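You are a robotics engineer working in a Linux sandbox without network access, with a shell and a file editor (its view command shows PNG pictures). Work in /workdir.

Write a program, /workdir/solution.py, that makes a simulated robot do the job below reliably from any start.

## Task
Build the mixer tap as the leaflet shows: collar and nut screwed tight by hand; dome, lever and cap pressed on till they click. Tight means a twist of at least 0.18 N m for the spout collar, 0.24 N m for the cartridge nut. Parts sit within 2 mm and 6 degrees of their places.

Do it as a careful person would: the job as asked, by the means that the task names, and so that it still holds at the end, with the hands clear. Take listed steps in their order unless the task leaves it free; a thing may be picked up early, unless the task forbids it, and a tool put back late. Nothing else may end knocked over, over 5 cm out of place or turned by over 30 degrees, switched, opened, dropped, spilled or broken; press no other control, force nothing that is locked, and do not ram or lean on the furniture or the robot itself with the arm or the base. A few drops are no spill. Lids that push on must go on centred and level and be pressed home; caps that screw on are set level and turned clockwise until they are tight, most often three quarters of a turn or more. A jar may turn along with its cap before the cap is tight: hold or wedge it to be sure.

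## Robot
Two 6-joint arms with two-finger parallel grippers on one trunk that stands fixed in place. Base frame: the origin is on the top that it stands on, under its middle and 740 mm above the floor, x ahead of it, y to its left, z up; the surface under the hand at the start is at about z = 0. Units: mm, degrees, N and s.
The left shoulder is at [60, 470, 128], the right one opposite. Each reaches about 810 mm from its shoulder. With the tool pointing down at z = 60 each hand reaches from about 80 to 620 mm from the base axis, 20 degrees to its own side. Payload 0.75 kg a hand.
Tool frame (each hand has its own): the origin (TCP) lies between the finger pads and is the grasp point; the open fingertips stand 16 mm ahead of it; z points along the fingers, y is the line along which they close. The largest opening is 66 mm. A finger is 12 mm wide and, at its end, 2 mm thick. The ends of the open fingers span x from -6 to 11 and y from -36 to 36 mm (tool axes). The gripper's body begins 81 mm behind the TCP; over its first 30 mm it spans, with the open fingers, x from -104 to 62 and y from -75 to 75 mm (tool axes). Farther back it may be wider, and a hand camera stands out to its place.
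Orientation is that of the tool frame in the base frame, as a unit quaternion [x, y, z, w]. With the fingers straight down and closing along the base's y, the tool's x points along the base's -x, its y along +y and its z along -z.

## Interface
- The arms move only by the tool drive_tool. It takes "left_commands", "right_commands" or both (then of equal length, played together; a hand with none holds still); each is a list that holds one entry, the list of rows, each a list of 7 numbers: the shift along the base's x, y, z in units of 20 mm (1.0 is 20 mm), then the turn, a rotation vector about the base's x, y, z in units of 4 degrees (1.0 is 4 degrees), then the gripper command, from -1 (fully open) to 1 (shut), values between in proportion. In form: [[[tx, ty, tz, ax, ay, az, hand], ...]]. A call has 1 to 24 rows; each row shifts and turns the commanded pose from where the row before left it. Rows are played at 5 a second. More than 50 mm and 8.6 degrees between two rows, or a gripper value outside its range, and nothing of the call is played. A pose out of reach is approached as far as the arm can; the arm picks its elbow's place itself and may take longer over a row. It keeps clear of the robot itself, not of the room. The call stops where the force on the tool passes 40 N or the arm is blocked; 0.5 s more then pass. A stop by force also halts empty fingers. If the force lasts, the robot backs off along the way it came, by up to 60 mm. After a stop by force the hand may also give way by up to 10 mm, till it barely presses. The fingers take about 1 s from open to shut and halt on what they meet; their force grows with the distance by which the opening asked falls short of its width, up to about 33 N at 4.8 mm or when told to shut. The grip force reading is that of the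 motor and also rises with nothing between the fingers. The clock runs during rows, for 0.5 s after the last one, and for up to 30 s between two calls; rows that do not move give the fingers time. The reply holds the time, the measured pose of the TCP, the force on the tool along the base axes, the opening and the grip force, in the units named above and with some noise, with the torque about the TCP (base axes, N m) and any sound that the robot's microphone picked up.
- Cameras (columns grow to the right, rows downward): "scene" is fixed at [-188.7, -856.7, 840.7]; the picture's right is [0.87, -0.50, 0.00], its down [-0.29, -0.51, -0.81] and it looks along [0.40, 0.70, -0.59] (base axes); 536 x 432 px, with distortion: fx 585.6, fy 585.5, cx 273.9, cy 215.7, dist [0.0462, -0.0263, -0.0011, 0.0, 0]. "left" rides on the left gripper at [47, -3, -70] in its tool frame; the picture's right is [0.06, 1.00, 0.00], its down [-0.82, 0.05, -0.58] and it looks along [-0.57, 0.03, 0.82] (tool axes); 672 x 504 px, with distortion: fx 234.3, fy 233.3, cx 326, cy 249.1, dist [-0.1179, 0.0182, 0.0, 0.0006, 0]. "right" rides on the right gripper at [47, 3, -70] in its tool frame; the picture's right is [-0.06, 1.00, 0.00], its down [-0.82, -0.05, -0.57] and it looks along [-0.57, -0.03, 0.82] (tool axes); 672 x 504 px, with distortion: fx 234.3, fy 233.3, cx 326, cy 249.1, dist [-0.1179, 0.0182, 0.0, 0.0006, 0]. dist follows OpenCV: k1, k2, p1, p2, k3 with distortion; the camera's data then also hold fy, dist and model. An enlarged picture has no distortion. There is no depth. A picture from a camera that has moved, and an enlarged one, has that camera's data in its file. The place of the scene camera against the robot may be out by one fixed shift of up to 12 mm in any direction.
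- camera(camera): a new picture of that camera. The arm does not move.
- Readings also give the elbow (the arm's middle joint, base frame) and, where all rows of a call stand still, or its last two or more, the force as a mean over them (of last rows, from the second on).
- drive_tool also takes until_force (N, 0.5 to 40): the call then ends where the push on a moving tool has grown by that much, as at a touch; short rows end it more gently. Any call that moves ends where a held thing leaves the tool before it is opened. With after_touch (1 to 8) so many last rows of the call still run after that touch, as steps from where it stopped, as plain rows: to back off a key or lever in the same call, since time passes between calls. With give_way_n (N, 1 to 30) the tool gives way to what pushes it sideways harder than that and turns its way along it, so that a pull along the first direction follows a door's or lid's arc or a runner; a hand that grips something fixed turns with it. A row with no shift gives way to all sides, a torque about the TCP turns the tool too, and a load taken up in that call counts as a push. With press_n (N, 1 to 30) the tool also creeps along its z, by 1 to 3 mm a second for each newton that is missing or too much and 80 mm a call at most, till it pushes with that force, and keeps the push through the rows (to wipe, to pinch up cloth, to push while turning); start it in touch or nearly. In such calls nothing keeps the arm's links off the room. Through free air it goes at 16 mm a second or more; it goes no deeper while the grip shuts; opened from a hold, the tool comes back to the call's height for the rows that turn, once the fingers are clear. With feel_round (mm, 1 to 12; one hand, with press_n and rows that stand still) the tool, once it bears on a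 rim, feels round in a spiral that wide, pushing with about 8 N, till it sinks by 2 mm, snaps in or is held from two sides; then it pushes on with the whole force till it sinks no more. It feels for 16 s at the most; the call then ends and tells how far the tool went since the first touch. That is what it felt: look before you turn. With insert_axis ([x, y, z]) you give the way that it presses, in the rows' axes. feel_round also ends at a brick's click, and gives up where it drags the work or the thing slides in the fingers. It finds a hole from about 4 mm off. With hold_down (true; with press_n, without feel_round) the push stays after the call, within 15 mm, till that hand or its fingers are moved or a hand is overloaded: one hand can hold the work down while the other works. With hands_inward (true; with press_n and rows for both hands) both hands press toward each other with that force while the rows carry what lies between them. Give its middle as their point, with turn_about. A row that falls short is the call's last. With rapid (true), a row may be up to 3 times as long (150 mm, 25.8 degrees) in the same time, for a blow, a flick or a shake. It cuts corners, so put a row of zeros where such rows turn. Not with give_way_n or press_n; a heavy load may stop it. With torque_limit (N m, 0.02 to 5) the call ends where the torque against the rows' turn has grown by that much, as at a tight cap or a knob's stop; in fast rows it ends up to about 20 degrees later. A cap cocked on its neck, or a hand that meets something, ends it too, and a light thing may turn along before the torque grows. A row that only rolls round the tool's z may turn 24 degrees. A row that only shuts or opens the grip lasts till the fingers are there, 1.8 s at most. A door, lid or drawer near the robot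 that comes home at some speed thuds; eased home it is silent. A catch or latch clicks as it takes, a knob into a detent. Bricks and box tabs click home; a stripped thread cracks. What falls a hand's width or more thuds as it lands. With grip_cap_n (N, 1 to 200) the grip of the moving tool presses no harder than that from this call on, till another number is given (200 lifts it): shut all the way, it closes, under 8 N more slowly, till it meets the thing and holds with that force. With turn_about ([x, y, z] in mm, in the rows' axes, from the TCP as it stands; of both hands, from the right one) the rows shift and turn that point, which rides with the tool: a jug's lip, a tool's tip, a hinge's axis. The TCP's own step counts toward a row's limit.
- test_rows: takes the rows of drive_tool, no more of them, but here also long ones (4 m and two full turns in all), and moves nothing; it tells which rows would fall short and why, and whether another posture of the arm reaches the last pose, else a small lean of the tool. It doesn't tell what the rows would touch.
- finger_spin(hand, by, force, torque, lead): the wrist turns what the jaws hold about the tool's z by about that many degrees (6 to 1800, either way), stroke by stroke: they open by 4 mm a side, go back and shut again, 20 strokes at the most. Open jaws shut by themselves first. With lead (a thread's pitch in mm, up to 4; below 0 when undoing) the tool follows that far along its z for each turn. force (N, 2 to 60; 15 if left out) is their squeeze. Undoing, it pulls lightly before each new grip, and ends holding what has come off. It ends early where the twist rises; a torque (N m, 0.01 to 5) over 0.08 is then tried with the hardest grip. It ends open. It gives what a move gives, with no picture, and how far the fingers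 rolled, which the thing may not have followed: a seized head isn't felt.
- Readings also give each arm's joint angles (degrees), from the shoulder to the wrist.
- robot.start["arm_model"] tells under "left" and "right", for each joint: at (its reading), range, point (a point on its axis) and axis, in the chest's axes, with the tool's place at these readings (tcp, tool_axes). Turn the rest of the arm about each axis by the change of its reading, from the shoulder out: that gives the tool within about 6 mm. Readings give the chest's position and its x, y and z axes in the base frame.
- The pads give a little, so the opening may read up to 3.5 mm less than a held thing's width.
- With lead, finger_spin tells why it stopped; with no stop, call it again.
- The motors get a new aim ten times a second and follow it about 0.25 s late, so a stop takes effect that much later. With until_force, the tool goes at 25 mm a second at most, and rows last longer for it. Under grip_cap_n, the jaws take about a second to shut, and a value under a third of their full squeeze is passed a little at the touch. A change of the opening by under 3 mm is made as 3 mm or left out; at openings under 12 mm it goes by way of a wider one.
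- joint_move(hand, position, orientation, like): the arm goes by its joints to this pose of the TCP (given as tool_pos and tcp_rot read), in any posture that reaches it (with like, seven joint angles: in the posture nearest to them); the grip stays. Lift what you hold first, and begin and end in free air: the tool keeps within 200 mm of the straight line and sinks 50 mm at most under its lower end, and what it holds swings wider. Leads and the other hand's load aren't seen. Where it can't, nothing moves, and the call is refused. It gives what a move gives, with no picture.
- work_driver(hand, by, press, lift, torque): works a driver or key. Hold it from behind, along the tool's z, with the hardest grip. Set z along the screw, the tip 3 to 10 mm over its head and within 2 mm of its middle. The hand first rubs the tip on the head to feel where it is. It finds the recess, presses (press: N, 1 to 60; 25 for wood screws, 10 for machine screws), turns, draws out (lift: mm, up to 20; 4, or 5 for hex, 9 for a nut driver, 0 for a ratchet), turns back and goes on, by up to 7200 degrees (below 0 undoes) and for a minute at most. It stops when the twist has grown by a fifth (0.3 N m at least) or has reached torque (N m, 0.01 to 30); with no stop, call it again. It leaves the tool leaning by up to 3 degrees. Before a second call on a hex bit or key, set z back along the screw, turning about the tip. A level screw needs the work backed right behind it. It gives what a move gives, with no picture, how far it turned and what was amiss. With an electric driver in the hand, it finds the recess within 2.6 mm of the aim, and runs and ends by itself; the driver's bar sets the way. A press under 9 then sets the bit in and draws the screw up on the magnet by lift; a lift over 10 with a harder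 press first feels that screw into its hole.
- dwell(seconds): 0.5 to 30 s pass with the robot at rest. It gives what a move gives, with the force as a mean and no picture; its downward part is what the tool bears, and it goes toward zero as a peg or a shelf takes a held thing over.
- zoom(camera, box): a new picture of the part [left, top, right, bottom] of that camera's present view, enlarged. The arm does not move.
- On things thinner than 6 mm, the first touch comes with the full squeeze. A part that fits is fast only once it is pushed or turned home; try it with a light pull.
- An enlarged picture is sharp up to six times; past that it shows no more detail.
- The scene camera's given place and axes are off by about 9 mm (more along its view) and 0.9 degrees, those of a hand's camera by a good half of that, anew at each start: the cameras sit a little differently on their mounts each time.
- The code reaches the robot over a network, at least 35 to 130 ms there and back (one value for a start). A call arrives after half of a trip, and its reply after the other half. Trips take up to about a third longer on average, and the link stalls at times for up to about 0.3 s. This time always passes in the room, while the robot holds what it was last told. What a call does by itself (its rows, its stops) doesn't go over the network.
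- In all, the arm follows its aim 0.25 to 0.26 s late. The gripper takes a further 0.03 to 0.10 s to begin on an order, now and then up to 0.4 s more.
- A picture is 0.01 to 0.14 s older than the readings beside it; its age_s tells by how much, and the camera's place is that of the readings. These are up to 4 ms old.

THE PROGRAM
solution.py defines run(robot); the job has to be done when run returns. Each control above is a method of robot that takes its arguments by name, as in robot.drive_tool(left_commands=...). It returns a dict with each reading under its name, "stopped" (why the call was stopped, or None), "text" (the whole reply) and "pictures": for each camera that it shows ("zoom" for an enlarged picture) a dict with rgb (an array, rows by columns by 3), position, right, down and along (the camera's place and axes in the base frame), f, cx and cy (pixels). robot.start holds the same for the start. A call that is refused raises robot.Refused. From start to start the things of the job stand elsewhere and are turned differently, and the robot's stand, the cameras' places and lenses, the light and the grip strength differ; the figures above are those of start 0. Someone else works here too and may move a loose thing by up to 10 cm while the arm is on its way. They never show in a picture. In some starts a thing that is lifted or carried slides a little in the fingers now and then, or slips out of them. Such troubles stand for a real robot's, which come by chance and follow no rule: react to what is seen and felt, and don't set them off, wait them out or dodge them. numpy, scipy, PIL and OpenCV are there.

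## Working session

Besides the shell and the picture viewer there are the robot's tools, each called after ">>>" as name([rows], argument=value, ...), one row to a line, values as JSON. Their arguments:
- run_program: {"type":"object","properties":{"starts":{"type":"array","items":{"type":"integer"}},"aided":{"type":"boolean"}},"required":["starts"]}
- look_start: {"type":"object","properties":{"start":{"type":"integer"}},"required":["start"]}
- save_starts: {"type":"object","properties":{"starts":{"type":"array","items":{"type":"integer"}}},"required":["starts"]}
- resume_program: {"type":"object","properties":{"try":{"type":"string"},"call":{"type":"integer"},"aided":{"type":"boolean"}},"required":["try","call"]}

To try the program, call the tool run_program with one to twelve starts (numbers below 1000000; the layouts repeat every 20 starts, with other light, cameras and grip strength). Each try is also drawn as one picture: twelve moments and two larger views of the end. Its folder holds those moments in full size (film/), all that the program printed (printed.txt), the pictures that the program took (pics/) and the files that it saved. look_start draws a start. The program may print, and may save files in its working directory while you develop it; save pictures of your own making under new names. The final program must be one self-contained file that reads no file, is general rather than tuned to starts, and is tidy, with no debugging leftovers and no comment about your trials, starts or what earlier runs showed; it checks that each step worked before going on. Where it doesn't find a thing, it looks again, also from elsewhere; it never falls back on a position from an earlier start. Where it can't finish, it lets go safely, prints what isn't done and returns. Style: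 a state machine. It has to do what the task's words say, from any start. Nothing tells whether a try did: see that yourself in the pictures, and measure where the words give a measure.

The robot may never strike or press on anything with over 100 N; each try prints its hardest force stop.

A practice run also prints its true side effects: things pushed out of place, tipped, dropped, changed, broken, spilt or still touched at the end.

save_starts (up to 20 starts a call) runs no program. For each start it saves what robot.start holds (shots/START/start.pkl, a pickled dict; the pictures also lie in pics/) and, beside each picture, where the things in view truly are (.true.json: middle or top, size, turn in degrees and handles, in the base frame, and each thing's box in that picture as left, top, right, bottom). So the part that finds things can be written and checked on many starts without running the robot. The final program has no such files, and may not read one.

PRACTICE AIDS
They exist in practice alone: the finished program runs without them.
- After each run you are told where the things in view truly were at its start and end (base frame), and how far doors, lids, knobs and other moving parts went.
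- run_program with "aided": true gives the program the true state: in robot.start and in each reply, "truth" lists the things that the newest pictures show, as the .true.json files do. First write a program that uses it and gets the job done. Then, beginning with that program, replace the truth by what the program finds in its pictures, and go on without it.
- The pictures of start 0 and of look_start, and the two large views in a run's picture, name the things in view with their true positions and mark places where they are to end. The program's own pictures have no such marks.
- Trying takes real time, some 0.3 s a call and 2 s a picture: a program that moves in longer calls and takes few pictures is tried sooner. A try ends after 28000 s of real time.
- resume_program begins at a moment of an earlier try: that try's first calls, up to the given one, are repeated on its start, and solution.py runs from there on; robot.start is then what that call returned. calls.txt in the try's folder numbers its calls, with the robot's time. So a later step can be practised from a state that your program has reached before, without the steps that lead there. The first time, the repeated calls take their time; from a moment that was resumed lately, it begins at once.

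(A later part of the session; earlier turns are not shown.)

```bash
cd /workdir && wc -l src/*.py && cat build.sh && cat src/a_base.py && cat src/e_arm.py
```

```text
   219 src/a_base.py
   177 src/b_slab.py
    63 src/c_chain.py
   105 src/d_room.py
   387 src/e_arm.py
    95 src/f_survey.py
   190 src/g_shape.py
    84 src/h_parts.py
   290 src/i_search.py
   251 src/j_handle.py
   201 src/l_screw.py
   364 src/m_job.py
    72 src/z_dev.py
  2498 total
#!/bin/sh
# build.sh [experiment.py]: with an argument builds a development version
cd /workdir
if [ -n "$1" ]; then cat src/[a-y]_*.py src/z_dev.py "$@" > solution.py; else cat src/[a-y]_*.py > solution.py; fi
python -m py_compile solution.py
"""Builds the mixer tap with two soft arms, by sight.

All places are in the tap's frame: the origin is on the table under the column's axis, z is up,
the red and blue dots lie toward -x and the red one toward +y. Units are mm and degrees.
"""
from contextlib import contextmanager
from functools import cached_property

import cv2
import numpy as np
from numpy.lib.stride_tricks import sliding_window_view
from scipy.ndimage import gaussian_filter1d, maximum_filter1d
from scipy.stats import theilslopes

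X, Y, Z = np.eye(3)
SIX_WAYS = np.array([X, Y, Z, -X, -Y, -Z])


class Setback(Exception):
    """A step did not work out; the state machine decides how to go on."""


class Stopped(Setback):
    """A move was cut short by a force or a torque."""


# ---------------------------------------------------------------- poses

def unit(v):
    v = np.asarray(v, float)
    return v / (np.linalg.norm(v, axis=-1, keepdims=True) + 1e-12)


def size(v):
    return float(np.linalg.norm(v))


def wrap(angle):
    return (angle + 180.0) % 360.0 - 180.0


def heading(v):
    return float(np.degrees(np.arctan2(v[1], v[0])))


def along(angle):
    return np.array([np.cos(np.radians(angle)), np.sin(np.radians(angle)), 0.0])


def between(a, b):
    return float(np.degrees(np.arccos(np.clip(unit(a) @ unit(b), -1, 1))))


def tilt(T):
    return between(T[:3, 2], Z)


def rot(vector):
    return cv2.Rodrigues(np.radians(np.asarray(vector, float)))[0]


def rotvec(R):
    skew = np.array([R[2, 1] - R[1, 2], R[0, 2] - R[2, 0], R[1, 0] - R[0, 1]]) / 2
    if np.trace(R) < -0.99:
        return np.degrees(cv2.Rodrigues(np.ascontiguousarray(R))[0].ravel())
    return unit(skew) * np.degrees(np.arctan2(size(skew), (np.trace(R) - 1) / 2))


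def squared_up(M):
    u, _, vt = np.linalg.svd(M)
    return u @ vt


def quaternion_matrix(quaternion):
    v, w = np.array(quaternion[:3], float), quaternion[3]
    return rot(unit(v) * 2 * np.degrees(np.arctan2(size(v), w)))


def pose(place=(0, 0, 0), R=np.eye(3)):
    T = np.eye(4)
    T[:3, :3], T[:3, 3] = R, place
    return T


def inverse(T):
    return pose(-T[:3, :3].T @ T[:3, 3], T[:3, :3].T)


def carry(T, points):
    return np.asarray(points, float) @ T[:3, :3].T + T[:3, 3]


def gap(goal, now):
    """The shift and the turn that take one pose to another."""
    return np.r_[goal[:3, 3] - now[:3, 3], rotvec(goal[:3, :3] @ now[:3, :3].T)]


def moved(T, step):
    return pose(T[:3, 3] + step[:3], rot(step[3:]) @ T[:3, :3])


def shifted(T, shift):
    return pose(T[:3, 3] + shift, T[:3, :3])


def raised(T, height):
    return shifted(T, height * Z)


def turned(T, vector, about):
    R = rot(vector)
    return pose(about + R @ (T[:3, 3] - about), R @ T[:3, :3])


def hand_axes(yaw, lean):
    """Tool axes with level jaws, the fingers leaning from straight down toward the heading yaw."""
    return rot(yaw * Z) @ rot(-lean * Y) @ np.diag([-1.0, 1.0, -1.0])


def solve(A, b, prior):
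    """Least squares, with each unknown drawn toward zero by its prior weight."""
    return np.linalg.solve(A.T @ A + np.diag(np.square(prior) * np.ones(A.shape[1])), A.T @ b)


def linearised(function, x):
    """A function's values at x, and their slopes."""
    now = function(x)
    return now, np.stack([(function(x + 1e-3 * e) - now) * 1e3 for e in np.eye(len(x))], 1)


def descend(misses, prior, softness):
    """Finds the unknowns that make the misses small; misses beyond the softness count for less."""
    x = np.zeros(len(prior))
    for soft in softness:
        now, slopes = linearised(misses, x)
        weight = 1 / np.sqrt(1 + (now / soft) ** 2)
        x = solve(slopes * weight[:, None], (slopes @ x - now) * weight, prior)
    return x


# ---------------------------------------------------------------- pictures

class View:
    """One picture, with its camera's lens and best known pose."""

    def __init__(self, picture, T):
        self.rgb = np.ascontiguousarray(picture["rgb"])
        self.f = np.array([picture["f"], picture.get("fy", picture["f"])])
        self.c = np.array([picture["cx"], picture["cy"]]) - 0.5
        self.dist = np.array(picture.get("dist", np.zeros(5)), float)
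        self.T = T
        self.free = np.ones(self.rgb.shape[:2], np.uint8)
        self.arm, self.q, self.screens = None, None, []

    @cached_property
    def grey(self):
        return cv2.cvtColor(self.rgb, cv2.COLOR_RGB2GRAY).astype(np.float32)

    @cached_property
    def tones(self):
        return np.log(self.rgb.astype(np.float32) + 30)

    @property
    def eye(self):
        return self.T[:3, 3]

    def _bend(self, x, y):
        k1, k2, p1, p2, k3 = self.dist
        r2 = x * x + y * y
        return (1 + r2 * (k1 + r2 * (k2 + r2 * k3)),
                2 * p1 * x * y + p2 * (r2 + 2 * x * x), p1 * (r2 + 2 * y * y) + 2 * p2 * x * y)

    def pixels(self, points, T=None):
        T = self.T if T is None else T
        P = (np.asarray(points, float) - T[:3, 3]) @ T[:3, :3]
        depth = np.maximum(P[..., 2], 0.2 * np.hypot(P[..., 0], P[..., 1]) + 1e-6)
        x, y = P[..., 0] / depth, P[..., 1] / depth
        gain, dx, dy = self._bend(x, y)
        return np.stack([x * gain + dx, y * gain + dy], -1) * self.f + self.c

    def rays(self, pixels):
        seen = (np.asarray(pixels, float) - self.c) / self.f
        x, y = seen[..., 0], seen[..., 1]
        for _ in range(25):
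            gain, dx, dy = self._bend(x, y)
            x, y = (seen[..., 0] - dx) / gain, (seen[..., 1] - dy) / gain
        return unit(np.stack([x, y, np.ones_like(x)], -1) @ self.T[:3, :3].T)

    def on_level(self, pixels, height):
        rays = self.rays(pixels)
        return self.eye + rays * ((height - self.eye[2]) / rays[..., 2])[..., None]

    def read(self, image, pixels, how=cv2.INTER_LINEAR):
        uv = np.asarray(pixels, np.float32)
        grid = uv if uv.ndim == 3 else uv.reshape(1, -1, 2)
        out = cv2.remap(image, np.ascontiguousarray(grid), None, how)
        return out.reshape(uv.shape[:-1] + image.shape[2:])

    def shows(self, pixels):
        """Whether these pixels lie in the picture and clear of the fingers."""
        return self.read(self.free, pixels, cv2.INTER_NEAREST) > 0


def level_grid(x0, x1, y0, y1, height, step):
    x, y = np.meshgrid(np.arange(x0, x1 + 1e-6, step), np.arange(y0, y1 + 1e-6, step), indexing="ij")
    return np.stack([x, y, np.full_like(x, height)], -1)


def blur(image, sigma):
    return cv2.GaussianBlur(np.asarray(image, np.float32), (0, 0), sigma)


def summit(score):
    """Where a score map peaks, to a fraction of a cell; None if that is on its border."""
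    i, j = np.unravel_index(score.argmax(), score.shape)
    if not (0 < i < score.shape[0] - 1 and 0 < j < score.shape[1] - 1):
        return None
    row, column = score[i - 1:i + 2, j], score[i, j - 1:j + 2]
    return np.array([i, j]) + [(s[0] - s[2]) / (2 * (s[0] - 2 * s[1] + s[2]) - 1e-9) for s in (row, column)]


# ---------------------------------------------------------------- one arm

ROW_UNITS = np.array([20.0, 20.0, 20.0, 4.0, 4.0, 4.0])
STIFFNESS = np.array([1.07, 4.5, 5.4, 1.0, 1.8, 0.2])       # N m a degree
DROOP = np.array([0.0, 0.217, 0.25, 1.0, 1.54, 0.0])        # degrees for each N m of the arm's own weight
FRICTION = np.array([0.18, 0.62, 0.30, 0.08, 0.20, 0.17])   # degrees that a moving joint trails by
SAG = np.array([0.0, -0.1, 0.17, 0.0, 0.0, 0.0])            # degrees beyond what the arm's weight explains
PAD = np.array([3.3, 0.0, 12.0])                            # the middle of the grip, in the tool's frame
DETOURS = [(14, (0, 0)), (6, (0, 0)), (6, (5, 0)), (6, (-5, 0)), (6, (0, 5)), (6, (0, -5)), (1.5, (0, 0))]
WORK_PLACE = np.array([370.0, -30.0, 0.0])                  # in the base frame: where to look first


class Rig:
    """The robot with its newest readings, and the things round it."""

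    def __init__(self, robot):
        self.robot, self.start, self.reading = robot, robot.start, robot.start
        self.parts = leaflet_parts()
        self.slab = Slab()
        self.snaps = 0
        self.solids = {"table": [box([-900, -900, -100], [900, 900, 0])]}
        self.arms = [Arm(self, "left"), Arm(self, "right")]

    def call(self, name, **arguments):
        try:
            reply = getattr(self.robot, name)(**arguments)
        except self.robot.Refused as refusal:
            raise Setback(f"{name} was refused: {refusal}")
        if "left_tool_pos" in reply:
            self.reading = reply
        self.snaps += "snap" in reply["text"]
        return reply

    def note(self, part, T):
        """Records where a part is, or with None that this isn't known."""
        part.T = T
        self.solids[part.name] = [] if T is None else part.solids()

    def tap_solids(self):
        names = ["slab", "column"] + [part.name for part in self.parts if part.mounted]
        return [solid for name in names for solid in self.solids[name]]

    def tap_moved(self, change):
        """Keeps the frame on the tap: change takes the old coordinates to the new ones."""
        fixed = {"slab", "column"} | {part.name for part in self.parts if part.mounted}
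        for arm in self.arms:
            arm.base = change @ arm.base
        for name in set(self.solids) - fixed:
            self.solids[name] = [solid.placed(change) for solid in self.solids[name]]
        for part in self.parts:
            if part.T is not None and not part.mounted:
                part.T = change @ part.T

    @contextmanager
    def wary_of(self, *solids):
        """Keeps the hands for a while out of room where there may be things that have not been seen."""
        self.solids["unseen"] = list(solids)
        try:
            yield
        finally:
            del self.solids["unseen"]

    def obstacles(self, skip=()):
        return [solid for name, solids in self.solids.items() if name not in skip for solid in solids]


def eased(count):
    """Shares of a way, one a row, that start and end gently."""
    return (1 - np.cos(np.linspace(0, np.pi, max(2, int(np.ceil(1.4 * count)) + 1) + 1)[1:])) / 2


class Arm:
    """Moves a hand to true poses: it knows the errors of its readings, and how its joints give."""

    def __init__(self, rig, hand):
        self.rig, self.hand, self.chain = rig, hand, Chain(rig.start, hand)
        self.given_mount = inverse(self.chain.tool(self.q)) @ camera_pose(rig.start["pictures"][hand])
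        self.mount, self.offsets, self.base = self.given_mount, np.zeros(6), pose(-WORK_PLACE)
        self.sightings, self.white = [], 0.0
        self.aim, self.sure_of_aim = self.chain.tool(self.q), False
        self.way = np.zeros(6)
        self.jaws = OPEN
        self.cargo = np.zeros((0, 3))
        self.held = None

    # what the arm knows of itself

    def reads(self, name):
        return np.array(self.rig.reading[f"{self.hand}_{name}"], float)

    @property
    def other(self):
        return next(arm for arm in self.rig.arms if arm is not self)

    @property
    def q(self):
        q = self.reads("joint angles")[JOINTS]
        T, slopes = self.chain.slopes(q)
        return q + solve(slopes[:3], self.reads("tool_pos") - T[:3, 3], 3.0)

    @property
    def tool(self):
        return self.tool_at(self.q)

    @property
    def shoulder(self):
        return carry(self.base, self.chain.points[1])

    def tool_at(self, q):
        return self.base @ self.chain.tool(q + self.offsets)

    def slopes(self, q, point=np.zeros(3)):
        slopes = self.chain.slopes(q + self.offsets, point)[1]
        return np.vstack([self.base[:3, :3] @ slopes[:3], self.base[:3, :3] @ slopes[3:]])

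    def posture(self, T, near=None):
        """The joint angles for a true pose; None unless the arm reaches it with ease."""
        T = inverse(self.base) @ T
        if not 220 < self.chain.stretch(T) < REACH - 2:
            return None
        slack = 0 if near is None else 7
        if near is None:
            near = np.array([-heading(T[:3, 3] - 200 * T[:3, 2] - self.chain.points[1]), 15, 80, 0, 60, 0])
        q = self.chain.joints(T, near + self.offsets)
        if q is None:
            return None
        q = wrap(q + [0, 0, 0, 180, -2 * q[4], 180] if q[4] < 0 else q) - self.offsets
        inside = (q > self.chain.limits[:, 0] + 6).all() and (q < self.chain.limits[:, 1] - 6).all()
        at_ease = q[4] > 18 - slack and abs(q[3]) < 115 + slack and self.chain.stretch(self.chain.tool(q)) < REACH + 5
        return q if inside and at_ease else None

    def calibrate(self):
        """Fits the joints' offsets, the arm's stand and the camera's mount to the slab's sightings."""
        def parts(x):
            return x[:6], moved(pose(-WORK_PLACE), x[6:12]), moved(self.given_mount, x[12:])

        def misses(x):
            offsets, base, mount = parts(x)
            errors = [base @ self.chain.tool(q + offsets) @ mount @ inverse(seen) for q, seen in self.sightings]
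            return np.ravel([np.r_[carry(E, SLAB_TOP * Z) - SLAB_TOP * Z, 4 * rotvec(E[:3, :3])] for E in errors]) / 0.2

        spread = np.array([2, 2, 2, 3, 3, 3, 200, 200, 5, 0.5, 0.5, 30, 8, 8, 8, 0.5, 0.5, 0.5])
        x = descend(misses, 1 / spread, (np.inf, np.inf, 10, 4, 4))
        self.offsets, self.base, self.mount = parts(x)
        return np.median(np.abs(misses(x))) * 0.2

    def solids(self):
        """The room that this arm takes up."""
        T, points, _ = self.chain.frames(self.q + self.offsets)
        points = carry(self.base, points)
        hand = HAND_BODY + [box([-28, -60, -81], [32, 60, -30]), box([-15, -48, -30], [22, 48, 18])]
        return ([solid.placed(self.base @ T) for solid in hand]
                + [rod(45, points[a], points[b]) for a, b in ((0, 1), (1, 2), (2, 4))])

    def outline(self, q, opening=None):
        """Points on the hand, on what it carries and on the forearm."""
        T, points, _ = self.chain.frames(q + self.offsets)
        forearm = points[2] + np.outer(np.linspace(0, 1, 6), points[4] - points[2])
        hand = np.vstack([hand_points(self.jaws if opening is None else opening), self.cargo])
        return carry(self.base, np.vstack([carry(T, hand)] + [forearm + 30 * d for d in (X, -X, Y, -Y, -Z)]))

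    # moving

    def take_command(self):
        """Sets the commanded pose to a known one, in free air."""
        inward = unit(self.chain.points[1] - self.reads("tool_pos")) * [1, 1, 0]
        overreach = max(0, self.chain.stretch(self.chain.tool(self.q)) - REACH + 20)
        place, turn = self.reads("tool_pos") + 12 * Z + overreach * inward, self.reads("tcp_rot")
        self.sure_of_aim = True
        self.rig.call("joint_move", hand=self.hand, position=place.tolist(), orientation=turn.tolist(),
                      like=self.reads("joint angles").tolist())
        self.aim = pose(place, quaternion_matrix(turn))

    def give(self, q, point, force):
        """How far each joint yields when a point of the tool exerts a force."""
        return np.degrees(self.slopes(q, point)[:3]).T @ force / 1000 / STIFFNESS

    def command(self, q):
        """The joint angles to ask for, so that the joints come to rest at q."""
        return q - self.chain.weight(q) * DROOP + SAG + FRICTION * self.way

    def play(self, steps):
        """Plays changes of the commanded pose, one a row. After a stop that pose is only roughly known."""
        grip = 1 - 2 * self.jaws / OPEN
        rows = [[*(step / ROW_UNITS).tolist(), grip] for step in steps]
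        for step in steps:
            self.aim = moved(self.aim, step)
        for first in range(0, len(rows), 24):
            reply = self.rig.call("drive_tool", **{self.hand + "_commands": [rows[first:first + 24]]})
            if reply["stopped"]:
                self.way = np.zeros(6)
                self.aim, self.sure_of_aim = self.chain.tool(self.command(self.q)), False
                raise Stopped(f"the {self.hand} arm stopped: {reply['stopped']}")

    def send(self, commands, rest=0, wait=0):
        """Plays commanded joint angles, one a row, with still rows before and after."""
        steps, aim = [np.zeros(6)] * wait, self.aim
        for command in commands:
            step = gap(self.chain.tool(command), aim)
            pieces = int(max(size(step[:3]) / 48, size(step[3:]) / 8.4)) + 1
            steps, aim = steps + [step / pieces] * pieces, moved(aim, step)
        self.play(steps + [np.zeros(6)] * rest)

    def nudge(self, shift, rows=2, rest=1):
        """Shifts the commanded pose without turning it, which the arm follows most closely."""
        step = np.r_[self.base[:3, :3].T @ shift, 0, 0, 0] / rows
        self.play([step] * rows + [np.zeros(6)] * rest)

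    def follow(self, postures, rest=2, pushes=None, point=PAD, wait=0):
        """Goes through these joint angles, one a row, making up for sag and friction.

        pushes holds, for each row, the force with which a point of the tool is to press down.
        """
        before, commands = self.q, []
        for q, push in zip(postures, np.zeros(len(postures)) if pushes is None else pushes):
            give = self.give(q, point, -push * Z)
            self.way = np.where(np.abs(give) > 0.02, np.sign(give), self.way)
            self.way, before = np.where(np.abs(q - before) > 0.004, np.sign(q - before), self.way), q
            commands.append(self.command(q) + give)
        self.send(commands, rest, wait)

    def postures(self, poses):
        """The joint angles for each of a run of poses that begins where the tool is."""
        found = [self.q]
        for T in poses:
            found.append(self.posture(T, found[-1]))
            if found[-1] is None:
                raise Setback(f"the {self.hand} arm can't reach along its way")
        return found[1:]

    def glide(self, goal, step=8.0, rest=2):
        """Goes straight to a pose, by about step mm a row."""
        start = self.tool
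        way = gap(goal, start)
        shares = eased(max(size(way[:3]), 4 * size(way[3:])) / step)
        self.follow(self.postures(moved(start, share * way) for share in shares), rest)

    def _lifted(self, q, height):
        """A posture this much higher, drawn in toward the shoulder as far as needed."""
        T = raised(self.tool_at(q), height)
        inward = unit((self.shoulder - T[:3, 3]) * [1, 1, 0])
        postures = (self.posture(shifted(T, back * inward), q) for back in range(0, int(height) + 1, 15))
        return next((found for found in postures if found is not None), None)

    def _leg(self, a, b, step):
        """The joint angles between two postures: along a straight way if the arm can keep to one."""
        way = gap(self.tool_at(b), self.tool_at(a))
        shares = eased(max(size(way[:3]), 5 * size(way[3:]), 4 * np.abs(b - a).max()) / step)
        plain = [a + share * (b - a) for share in shares]
        straight = [self.posture(moved(self.tool_at(a), share * way), q) for share, q in zip(shares, plain)]
        return straight if all(p is not None and np.abs(p - q).max() < 25 for p, q in zip(straight, plain)) else plain

    def route(self, goal, margin=14.0, swings=(0, 0)):
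        """The legs of a way to a posture that keeps clear of everything; None if there is none.

        The way rises from its start and sinks to its end, swung aside there by swings about the shoulder.
        """
        solids, ends = self.rig.obstacles() + self.other.solids(), (self.q, goal)
        tight = np.array([[solid.distance(points).min() - 2.5 for solid in solids] for points in map(self.outline, ends)])
        places = np.array([self.tool_at(q)[:3, 3] for q in ends])

        def is_clear(a, b):
            for q in self._leg(a, b, 16):
                away = np.linalg.norm((self.tool_at(q)[:3, 3] - places)[:, :2], axis=1, keepdims=True)
                points, needs = self.outline(q), np.minimum((tight + away / 6).min(0), margin)
                if any(solid.distance(points).min() < need for solid, need in zip(solids, needs)):
                    return False
            return True

        for level in (-np.inf, places[:, 2].max(), 130, 180, 230, 280, 330):
            corners = [self._lifted(q + swing * np.eye(6)[0], level - z) if level > z + 5 else q
                       for q, z, swing in zip(ends, places[:, 2], swings)]
            if all(corner is not None for corner in corners):
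                corners = [ends[0], *corners, goal]
                legs = [(a, b) for a, b in zip(corners, corners[1:]) if a is not b]
                if all(is_clear(a, b) for a, b in legs):
                    return legs
        return None

    def travel(self, goal, step=34.0, rest=2):
        if not self.sure_of_aim:
            self.take_command()
        legs = None if goal is None else next(filter(None, (self.route(goal, *how) for how in DETOURS)), None)
        if legs is None:
            raise Setback(f"the {self.hand} arm finds no free way")
        self.follow([q for a, b in legs for q in self._leg(a, b, step)], rest)

    def come_down(self, goal, point, within, drop=12.0, tries=5):
        """Brings a point of the tool down onto its place in shrinking steps, so that no joint turns back.

        It may miss by within along the arm, and by twice that to the side, where the arm gives easily.
        """
        place = carry(goal, point)
        q = self.posture(goal, self.q)
        if q is None:
            raise Setback(f"the {self.hand} arm can't reach its place")
        slopes = self.slopes(q, point)
        side = unit(slopes[:3, 0])
        side *= np.sign(np.linalg.solve(slopes, np.r_[-Z, 0, 0, 0])[0] + 1e-9)
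        self.glide(shifted(goal, (drop + 5) * Z - 4 * side), 6, rest=0)
        self.glide(shifted(goal, (drop - 2) * Z - 2.5 * side), 6, rest=1)
        for attempt in range(tries):
            miss = place - carry(self.tool, point)
            if attempt:
                self.nudge(miss + (drop + 12) * Z - 8 * side, rest=0)
                self.nudge(-14 * Z + 5.5 * side, rows=3)
                miss = place - carry(self.tool, point)
            for _ in range(7):
                if miss[2] > -0.8:
                    break
                share = 0.6 if miss[2] < -4 else 0.9
                self.nudge(miss - (1 - share) * (miss[2] * Z + max(0, miss @ side) * side))
                miss = place - carry(self.tool, point)
                say('        miss', miss, 'side', round(miss @ side, 2))
            if size((miss - miss @ side * side / 2)[:2]) < within and abs(miss[2]) < 2:
                return True
        return False

    def wiggle(self, point):
        """Rolls the wrist to and fro while a point of the tool bears on something; tells whether it slid down."""
        height = carry(self.tool, point)[2]
        for angle in (3.5, 7):
            self.play([np.r_[0, 0, 0, share * angle * self.aim[:3, 2]] for share in (0.5, 0.5, -1, -0.5, -0.5, 1, 0)])
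            say('        wiggle', carry(self.tool, point), self.reads('contact_force'))
            if carry(self.tool, point)[2] < height - 1:
                return True
        return False

    def sink(self, point, goal, force=3.0, within=np.inf):
        """Lowers a point of the tool to a place, keeping it right above it, or till it bears with about that force.

        Where it sticks more than within above the place, it is eased on with a twist.
        """
        load, lead = self.reads("contact_force")[2], 0.0
        while lead < 30:
            miss = goal - carry(self.tool, point)
            if miss[2] > -0.8:
                break
            step, aside = np.clip(-miss[2] / 2, 3.0, 8.0), miss * [1, 1, 0]
            self.nudge(0.7 * aside * (size(aside) > 1) - step * Z)
            left, push = carry(self.tool, point)[2] - goal[2], self.reads("contact_force")[2] - load
            gain = -miss[2] - left
            lead = max(0, lead + step - gain)
            say('        sink', carry(self.tool, point), round(lead, 1), self.reads('contact_force'))
            if lead > 4 and push > (force if gain < 0.7 else 2 * force + 1) and (left < within or not self.wiggle(point)):
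                break

    def hold(self, part, T):
        """Records where a part is in the hand."""
        self.held = inverse(self.tool) @ T
        self.cargo = carry(self.held, part.shape.skin)

    def let_go(self, opening):
        self.held, self.cargo = None, np.zeros((0, 3))
        self.set_jaws(opening)

    def set_jaws(self, opening, rest=2):
        self.jaws = opening
        self.send([], rest)

    # seeing

    def _view(self, picture):
        q = self.chain.joints(camera_pose(picture) @ inverse(self.given_mount), self.q)
        view = View(picture, self.tool_at(q) @ self.mount)
        view.q, view.arm, view.screens = q, self, self.other.solids()
        view.free = clear_of_fingers(view, self.tool_at(q), float(self.reads("opening")), 1.0)
        return view

    def picture(self):
        return self._view(self.rig.call("camera", camera=self.hand)["pictures"][self.hand])

    def close_up(self, points):
        """An enlarged picture of these points."""
        lens = View(self.rig.start["pictures"][self.hand], self.tool @ self.mount)
        pixels, full = lens.pixels(points), np.array(lens.free.shape[::-1])
        extent = full * np.clip(((pixels.max(0) - pixels.min(0)) / full).max(), 1 / 6, 1)
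        corner = np.clip((pixels.max(0) + pixels.min(0) - extent) / 2, 0, full - extent)
        frame = np.r_[corner, corner + extent].astype(int).tolist()
        return self._view(self.rig.call("zoom", camera=self.hand, box=frame)["pictures"]["zoom"])

    def facing(self, target, distance, yaw, lean, roll=0.0, aside=12.0):
        """The tool's pose that has a target in clear view, just past the fingertips."""
        R = hand_axes(yaw, lean) @ rot(roll * Z)
        return pose(target - R @ (self.mount[:3, 3] + distance * rot(-aside * Y) @ Z), R)
```

```bash
cd /workdir && cat src/m_job.py
```

```text
# ---------------------------------------------------------------- the state machine

MOST_STEPS = 80     # for one part


class Job:
    """Each state does one step, checks it, and gives the next state; a setback leads to recover."""

    def __init__(self, robot):
        self.rig = Rig(robot)
        self.part, self.arm = self.rig.parts[0], self.rig.arms[0]
        self.steps = 0
        self.setbacks = 0
        self.searches = 0
        self.entries = 0
        self.snaps = 0
        self.straight = False

    def run(self, state):
        while state is not None:
            say_state(self, state)
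            try:
                state = state()
            except Setback as setback:
                print(f"{self.part.name}, {state.__name__}: {setback}")
                say('SETBACK', self.part.name, state.__name__, setback)
                self.setbacks += 1
                state = self.recover
            self.steps += 1
            if self.steps > MOST_STEPS and state is not None:
                state = self.give_up if self.steps < MOST_STEPS + 4 else None
        missing = [part.name for part in self.rig.parts if not part.done] + ["the spout's direction"] * (not self.straight)
        print("Not done: " + ", ".join(missing) if missing else "The tap is built.")

    def nearest_arm(self, place):
        return min(self.rig.arms, key=lambda arm: size(arm.shoulder - place))

    def check_hold(self):
        """Makes sure that the part is still in the hand, and sees where; gives its pose."""
        arm, part = self.arm, self.part
        if not holds(arm, part):
            raise Setback("it has slipped out of the fingers")
        fit = find_near(arm, part, arm.tool @ arm.held, self.rig.tap_solids())
        if fit.score < GOOD_FIT - 0.1:
            raise Setback("it can't be made out between the fingers")
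        arm.hold(part, fit.T)
        say_part(self, fit.T)
        return fit.T

    # finding

    def survey(self):
        survey(self.rig)
        return self.scan

    def scan(self):
        """Looks over the whole table, each time from other viewpoints."""
        views = overview(self.rig, (0, 20, -20)[self.searches % 3])
        self.part.fallen |= self.searches > 1
        find_parts(self.rig, views)
        self.searches += 1
        return self.choose

    def choose(self):
        part = next((part for part in self.rig.parts if not part.done), None)
        if part is None:
            return self.review
        if part is not self.part:
            self.part, self.steps, self.setbacks, self.searches, self.entries = part, 0, 0, 1, 0
        if part.T is None:
            raise Setback("it was not found")
        return self.examine

    def examine(self):
        """Looks closely at the part where it is believed to lie."""
        rig, part = self.rig, self.part
        if part.fallen:
            return self.locate
        target = carry(part.T, part.shape.core)
        arm = self.arm = self.nearest_arm(target)
        park(arm.other)
        arm.jaws = OPEN
        arm.travel(viewpoint(arm, target, 170, yaw=(0, 30, -30)[self.setbacks % 3]), rest=4)
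        views = close_views(arm, part, part.T, 14)
        fit = fit_anew(part, views, part.T, rig.tap_solids())
        say('   examined', round(fit.score, 2), fit.count, gap(fit.T, part.T))
        collar = next(other for other in rig.parts if other.shape is COLLAR)
        if part.shape is RING and collar.T is not None:
            step = pose((RING.high - COLLAR.high) * Z)
            alike = refit(collar, views, fit.T @ step, rig.tap_solids())
            say('   as collar', round(alike.score, 2))
            if alike.score > max(fit.score, GOOD_FIT):
                rig.note(part, collar.T @ inverse(step))
                rig.note(collar, alike.T)
                raise Setback("this one is the collar")
        if fit.score < GOOD_FIT:
            rig.note(part, None)
            raise Setback("it is not where it was seen")
        rig.note(part, keyed(fit.T, views[0]) if part.shape is CARTRIDGE else fit.T)
        say_part(self, part.T)
        return self.grasp

    def locate(self):
        """Looks from three sides at a place where a fallen part may be, and works out how it lies there."""
        rig, part, shape, T = self.rig, self.part, self.part.shape, self.part.T
        target, looks = carry(T, shape.core), []
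        arm = self.arm = self.nearest_arm(target)
        rig.note(part, None)
        with rig.wary_of(drum(shape.reach + 20, -target[2], min(60, shape.reach)).placed(pose(target))):
            park(arm.other)
            arm.jaws = OPEN
            for yaw in (-60, 60, 0):
                arm.travel(viewpoint(arm, target, 170, yaw=yaw), rest=4)
                looks.append([arm.close_up(target + (shape.turned.reach + 25) * SIX_WAYS), arm.picture()])
        found = seek(rig, part, [whole for _, whole in looks], T)
        near = [U for _, U in found if size(carry(U, shape.core) - target) < 25]
        fit = fit_any_way_up(part, looks, [T] + near[:7], rig.tap_solids())
        say('   located', round(fit.score, 2), gap(fit.T, T), [(round(a, 2), carry(U, part.shape.core).round()) for a, U in found[:2]])
        if fit.score < GOOD_FIT + 0.02:
            part.leads[:0] = [U for score, U in found[:1] if score > 0.2 and size(carry(U, shape.core) - target) > 15]
            raise Setback("it is not here")
        rig.note(part, keyed(fit.T, looks[-1][0]) if part.shape is CARTRIDGE else fit.T)
        part.leads = []
        say_part(self, part.T)
        return self.grasp

    # fetching

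    def grasp(self):
        """Takes the part, if possible so that it can go straight on the tap."""
        rig, part = self.rig, self.part
        for part.grip, part.width, part.opening in part.holds:
            plan = plan_grasp(rig, part, part.T) or plan_shift(rig, part)
            if plan is not None:
                break
        else:
            raise Setback("no hand can take it as it lies")
        arm, tool = plan
        self.arm, above = arm, approach_height(part, part.T, tool)
        say('   plan', arm.hand, 'yaw', round(hand_yaw(tool)), 'lean', round(between(tool[:3, 2], -Z)), 'pad', carry(inverse(part.T) @ tool, PAD))
        park(arm.other)
        arm.jaws = part.opening
        arm.travel(arm.posture(raised(tool, above)), rest=3)
        fit = find_near(arm, part, part.T, rig.tap_solids())
        if fit.score < GOOD_FIT - 0.05 or between(fit.T[:3, 2], part.T[:3, 2]) > 10:
            raise Setback("it no longer lies as it did")
        tool = shifted(tool, carry(fit.T, part.grip * Z) - carry(part.T, part.grip * Z))
        rig.note(part, fit.T)
        arm.come_down(tool, PAD, 1.2, drop=above - 5, tries=2)
        say('   at part', gap(tool, arm.tool), arm.reads('contact_force'))
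        arm.set_jaws(0)
        if not holds(arm, part):
            raise Setback("the fingers did not close on it")
        arm.hold(part, part.T)
        rig.solids[part.name] = []
        if is_over_tap(part.T):
            self.lift_off()
        else:
            if not part.fallen and tilt(part.T) < 7 and (part.has_bar or part.T[2, 3] > BOARD_TOP + 6):
                holder = drum(part.shape.radius, 0, part.T[2, 3] + part.shape.high)
                rig.solids[part.name + "'s holder"] = [holder.placed(pose(part.T[:3, 3] * [1, 1, 0]))]
            arm.glide(raised(arm.tool, part.lift), 5, rest=3)
        self.check_hold()
        return self.bring

    def bring(self):
        """Brings the part over the tap."""
        arm, part = self.arm, self.part
        cost, turn = setting_turn(arm, part, arm.held)
        say('   setting', round(cost, 1), round(turn))
        if cost == np.inf or self.entries > 3:
            return self.lay_down
        arm.travel(arm.posture(part.at(part.clear + 14, turn) @ inverse(arm.held)), step=22, rest=3)
        follow_tap(self.rig, arm.picture())
        T = self.check_hold()
        return self.insert if tilt(T) < 6 else self.bring

    def lay_down(self):
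        """Lays the part on a free place of the board, turned so that it can be taken better."""
        rig, arm, part = self.rig, self.arm, self.part
        tools = [tool for _, tool in laying_ways(arm, part, arm.held, resting_places(rig, part), 12)]
        as_new = next(one for one in leaflet_parts() if one.name == part.name)
        tools = [tool for tool in tools if arm.route(arm.posture(raised(tool, 22)), 6) is not None]
        if not tools:
            raise Setback("there is no place to lay it down")
        place = next((tool for tool in tools if plan_grasp(rig, as_new, tool @ arm.held) is not None), tools[0]) @ arm.held
        say('   place', place[:3, 3], place[:3, 2], place[:3, 0])
        arm.travel(arm.posture(raised(place, 22) @ inverse(arm.held)), step=22, rest=2)
        self.check_hold()
        arm.glide(raised(place, 5) @ inverse(arm.held), 3)
        arm.sink(carry(arm.held, part.grip * Z), carry(place, part.grip * Z) - 0.5 * Z)
        rig.note(part, arm.tool @ arm.held)
        part.fallen, self.entries = True, 0
        arm.let_go(part.opening)
        withdraw(arm)
        return self.examine

    # mounting

    def insert(self):
        """Lowers the part onto the tap. It is aimed a little short, since the hand gives outward when it bears."""
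        rig, arm, part = self.rig, self.arm, self.part
        turn, point = setting_turn(arm, part, arm.held)[1], arm.held[:3, 3]
        aim = -(0.6, 1.1, 0.1)[self.entries % 3] * along(bearing(arm, np.zeros(3)))
        self.entries, self.snaps = self.entries + 1, rig.snaps
        if not arm.come_down(shifted(part.at(part.entry + 2.5, turn), aim) @ inverse(arm.held), point, 0.7):
            raise Setback("the hand does not settle over the tap")
        say('   hover', (arm.tool @ arm.held)[:3, 3], arm.reads('contact_force'))
        depth, entered = max(part.entry - 6, part.rest - 1.5), max(part.entry - 3.5, part.rest + 1.5)
        arm.sink(point, aim + depth * Z, part.push, entered - depth)
        T = self.check_hold()
        if T[2, 3] > entered or tilt(T) > 8:
            raise Setback("it has caught at the rim")
        depth = part.seat if part.shape is CARTRIDGE and abs(wrap(turn - part.turn)) < 1 else part.rest
        arm.sink(carry(arm.held, part.grip * Z), (depth + part.grip - 1.5) * Z, max(5, part.push), 4)
        T = arm.tool @ arm.held
        say('   down', T[:3, 3], round(tilt(T), 1), arm.reads('contact_force'))
        if T[2, 3] > part.rest + 2.5 or not holds(arm, part):
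            raise Setback("it does not go down")
        part.mounted, part.wound = True, 0.0
        rig.note(part, part.at(part.rest, heading(T[:3, 0])))
        part.grip, part.width, part.opening = part.holds[0]
        arm.let_go(part.opening)
        return self.fasten if part.twist or part.tip_gap else self.inspect

    def fasten(self):
        return self.screw if self.part.twist else self.press if self.part.tip_gap else self.key

    def winder(self):
        """The nearer hand, opened round the part."""
        arm = self.nearest_arm(np.zeros(3))
        if arm is not self.arm:
            withdraw(self.arm)
        self.arm = arm
        winder = Winder(arm, self.part)
        winder.reach()
        return winder

    def screw(self):
        self.winder().screw()
        self.part.fastened = True
        self.arm.set_jaws(self.part.opening)
        return self.inspect

    def key(self):
        self.winder().key()
        self.arm.set_jaws(self.part.opening)
        return self.inspect

    def press(self):
        if self.rig.snaps == self.snaps:
            withdraw(self.arm)
            if self.arm is not self.nearest_arm(np.zeros(3)):
                park(self.arm)
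                self.arm = self.arm.other
            press_home(self.arm, self.part)
        self.part.fastened = self.rig.snaps > self.snaps
        return self.inspect

    def inspect(self):
        """Backs away and sees how the part sits: in its place, still to be fastened, askew, or not on the tap."""
        rig, arm, part = self.rig, self.arm, self.part
        withdraw(arm)
        if arm.jaws < OPEN:
            arm.set_jaws(OPEN)
        follow_tap(rig, arm.picture())
        fit = find_on_tap(arm, part, [part.seat] if part.fastened else [part.seat, min(part.rest, part.seat + 4)])
        if fit.score < GOOD_FIT + 0.05:
            arm.travel(viewpoint(arm, part.rest * Z, 190, 40, (0, 30, -30)[self.setbacks % 3]), rest=4)
            follow_tap(rig, arm.picture())
            fit = find_on_tap(arm, part, np.arange(part.seat, part.clear + 5, 4))
        say_part(self, fit.T)
        height, play = fit.T[2, 3], 3.5 if part.shape in (RING, SPOUT) else 1.8
        part.mounted = fit.score > GOOD_FIT and height < part.rest + 3.5 and tilt(fit.T) < 7
        part.done = part.mounted and height < part.seat + play and (part.fastened or not (part.twist or part.tip_gap))
        if part.done:
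            rig.note(part, part.at(part.seat))
            return self.choose
        if part.mounted and (part.twist or part.tip_gap or part.shape is CARTRIDGE):
            rig.note(part, part.at(height, heading(fit.T[:3, 0])))
            return self.fasten
        part.mounted = part.fastened = False
        rig.note(part, fit.T if fit.score > GOOD_FIT else None)
        raise Setback("it does not sit on the tap as it should")

    def review(self):
        """Sees whether the spout still points to the front, and swings it there if not."""
        rig = self.rig
        spout = next(part for part in rig.parts if part.shape is SPOUT)
        arm = self.arm = self.nearest_arm(np.zeros(3))
        park(arm.other)
        arm.travel(viewpoint(arm, carry(spout.T, BAR_GRIP / 2), 230, 30, (0, 30, -30)[self.setbacks % 3]), rest=4)
        view = arm.picture()
        follow_tap(rig, view)
        screens = [solid for solid in rig.tap_solids() if solid not in rig.solids[spout.name]]
        fits = (Fit(SPOUT, [view], spout.at(spout.seat, turn), (0.7, 0.7, 0.7, 1, 1, 2), screens)
                for turn in (0, 5, -5, 10, -10, 15, -15, 20, -20))
        fit = max(fits, key=lambda one: one.score)
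        say('   review', round(fit.score, 2), fit.count, gap(fit.T, spout.at(spout.seat, 0)), truth(rig, 'tap spout'), truth(rig, 'tap body'))
        if fit.score < GOOD_FIT - 0.1:
            raise Setback("the spout can't be made out")
        rig.note(spout, spout.at(spout.seat, heading(fit.T[:3, 0])))
        self.straight = abs(heading(fit.T[:3, 0])) < 3
        if self.straight:
            return self.finish
        straighten(arm, spout)
        return self.review

    # ending, and going on after a setback

    def lift_off(self):
        """Raises the part in the hand clear of the tap, if it is over it."""
        T = self.arm.tool @ self.arm.held
        rise = self.part.clear + 14 - T[2, 3]
        if is_over_tap(T) and rise > 6:
            self.arm.glide(shifted(self.arm.tool, rise * Z - T[:3, 3] * [1, 1, 0]), 4)

    def recover(self):
        """Gets the hand free, and goes back to the step that has to be done again."""
        rig, arm, part = self.rig, self.arm, self.part
        if "board" not in rig.solids:
            return self.survey
        if arm.held is not None and holds(arm, part):
            self.lift_off()
            self.check_hold()
            return self.bring
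        if arm.held is not None:
            T = arm.tool @ arm.held
            part.fallen, part.mounted = True, is_over_tap(T)
            rig.note(part, T if clearance(carry(T, part.shape.skin), rig.obstacles([part.name])) < 25 else None)
        arm.let_go(max(arm.jaws, part.opening))
        withdraw(arm)
        if part.done:
            return self.choose
        if part.mounted:
            return self.inspect
        if part.T is None:
            rig.note(part, part.next_lead())
        return self.scan if part.T is None else self.examine

    def give_up(self):
        """Puts down what is in the hand, on a free place or else where it is, and takes the hands away."""
        arm = self.arm
        if arm.held is not None and holds(arm, self.part):
            try:
                self.lift_off()
                self.lay_down()
            except Setback:
                arm.sink(PAD, carry(arm.tool, PAD) * [1, 1, 0])
        arm.let_go(OPEN)
        withdraw(arm)
        return self.finish() if "board" in self.rig.solids else None

    def finish(self):
        for arm in sorted(self.rig.arms, key=is_parked):
            park(arm)
        return None


def run(robot):
    job = Job(robot)
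    job.run(job.survey)
```

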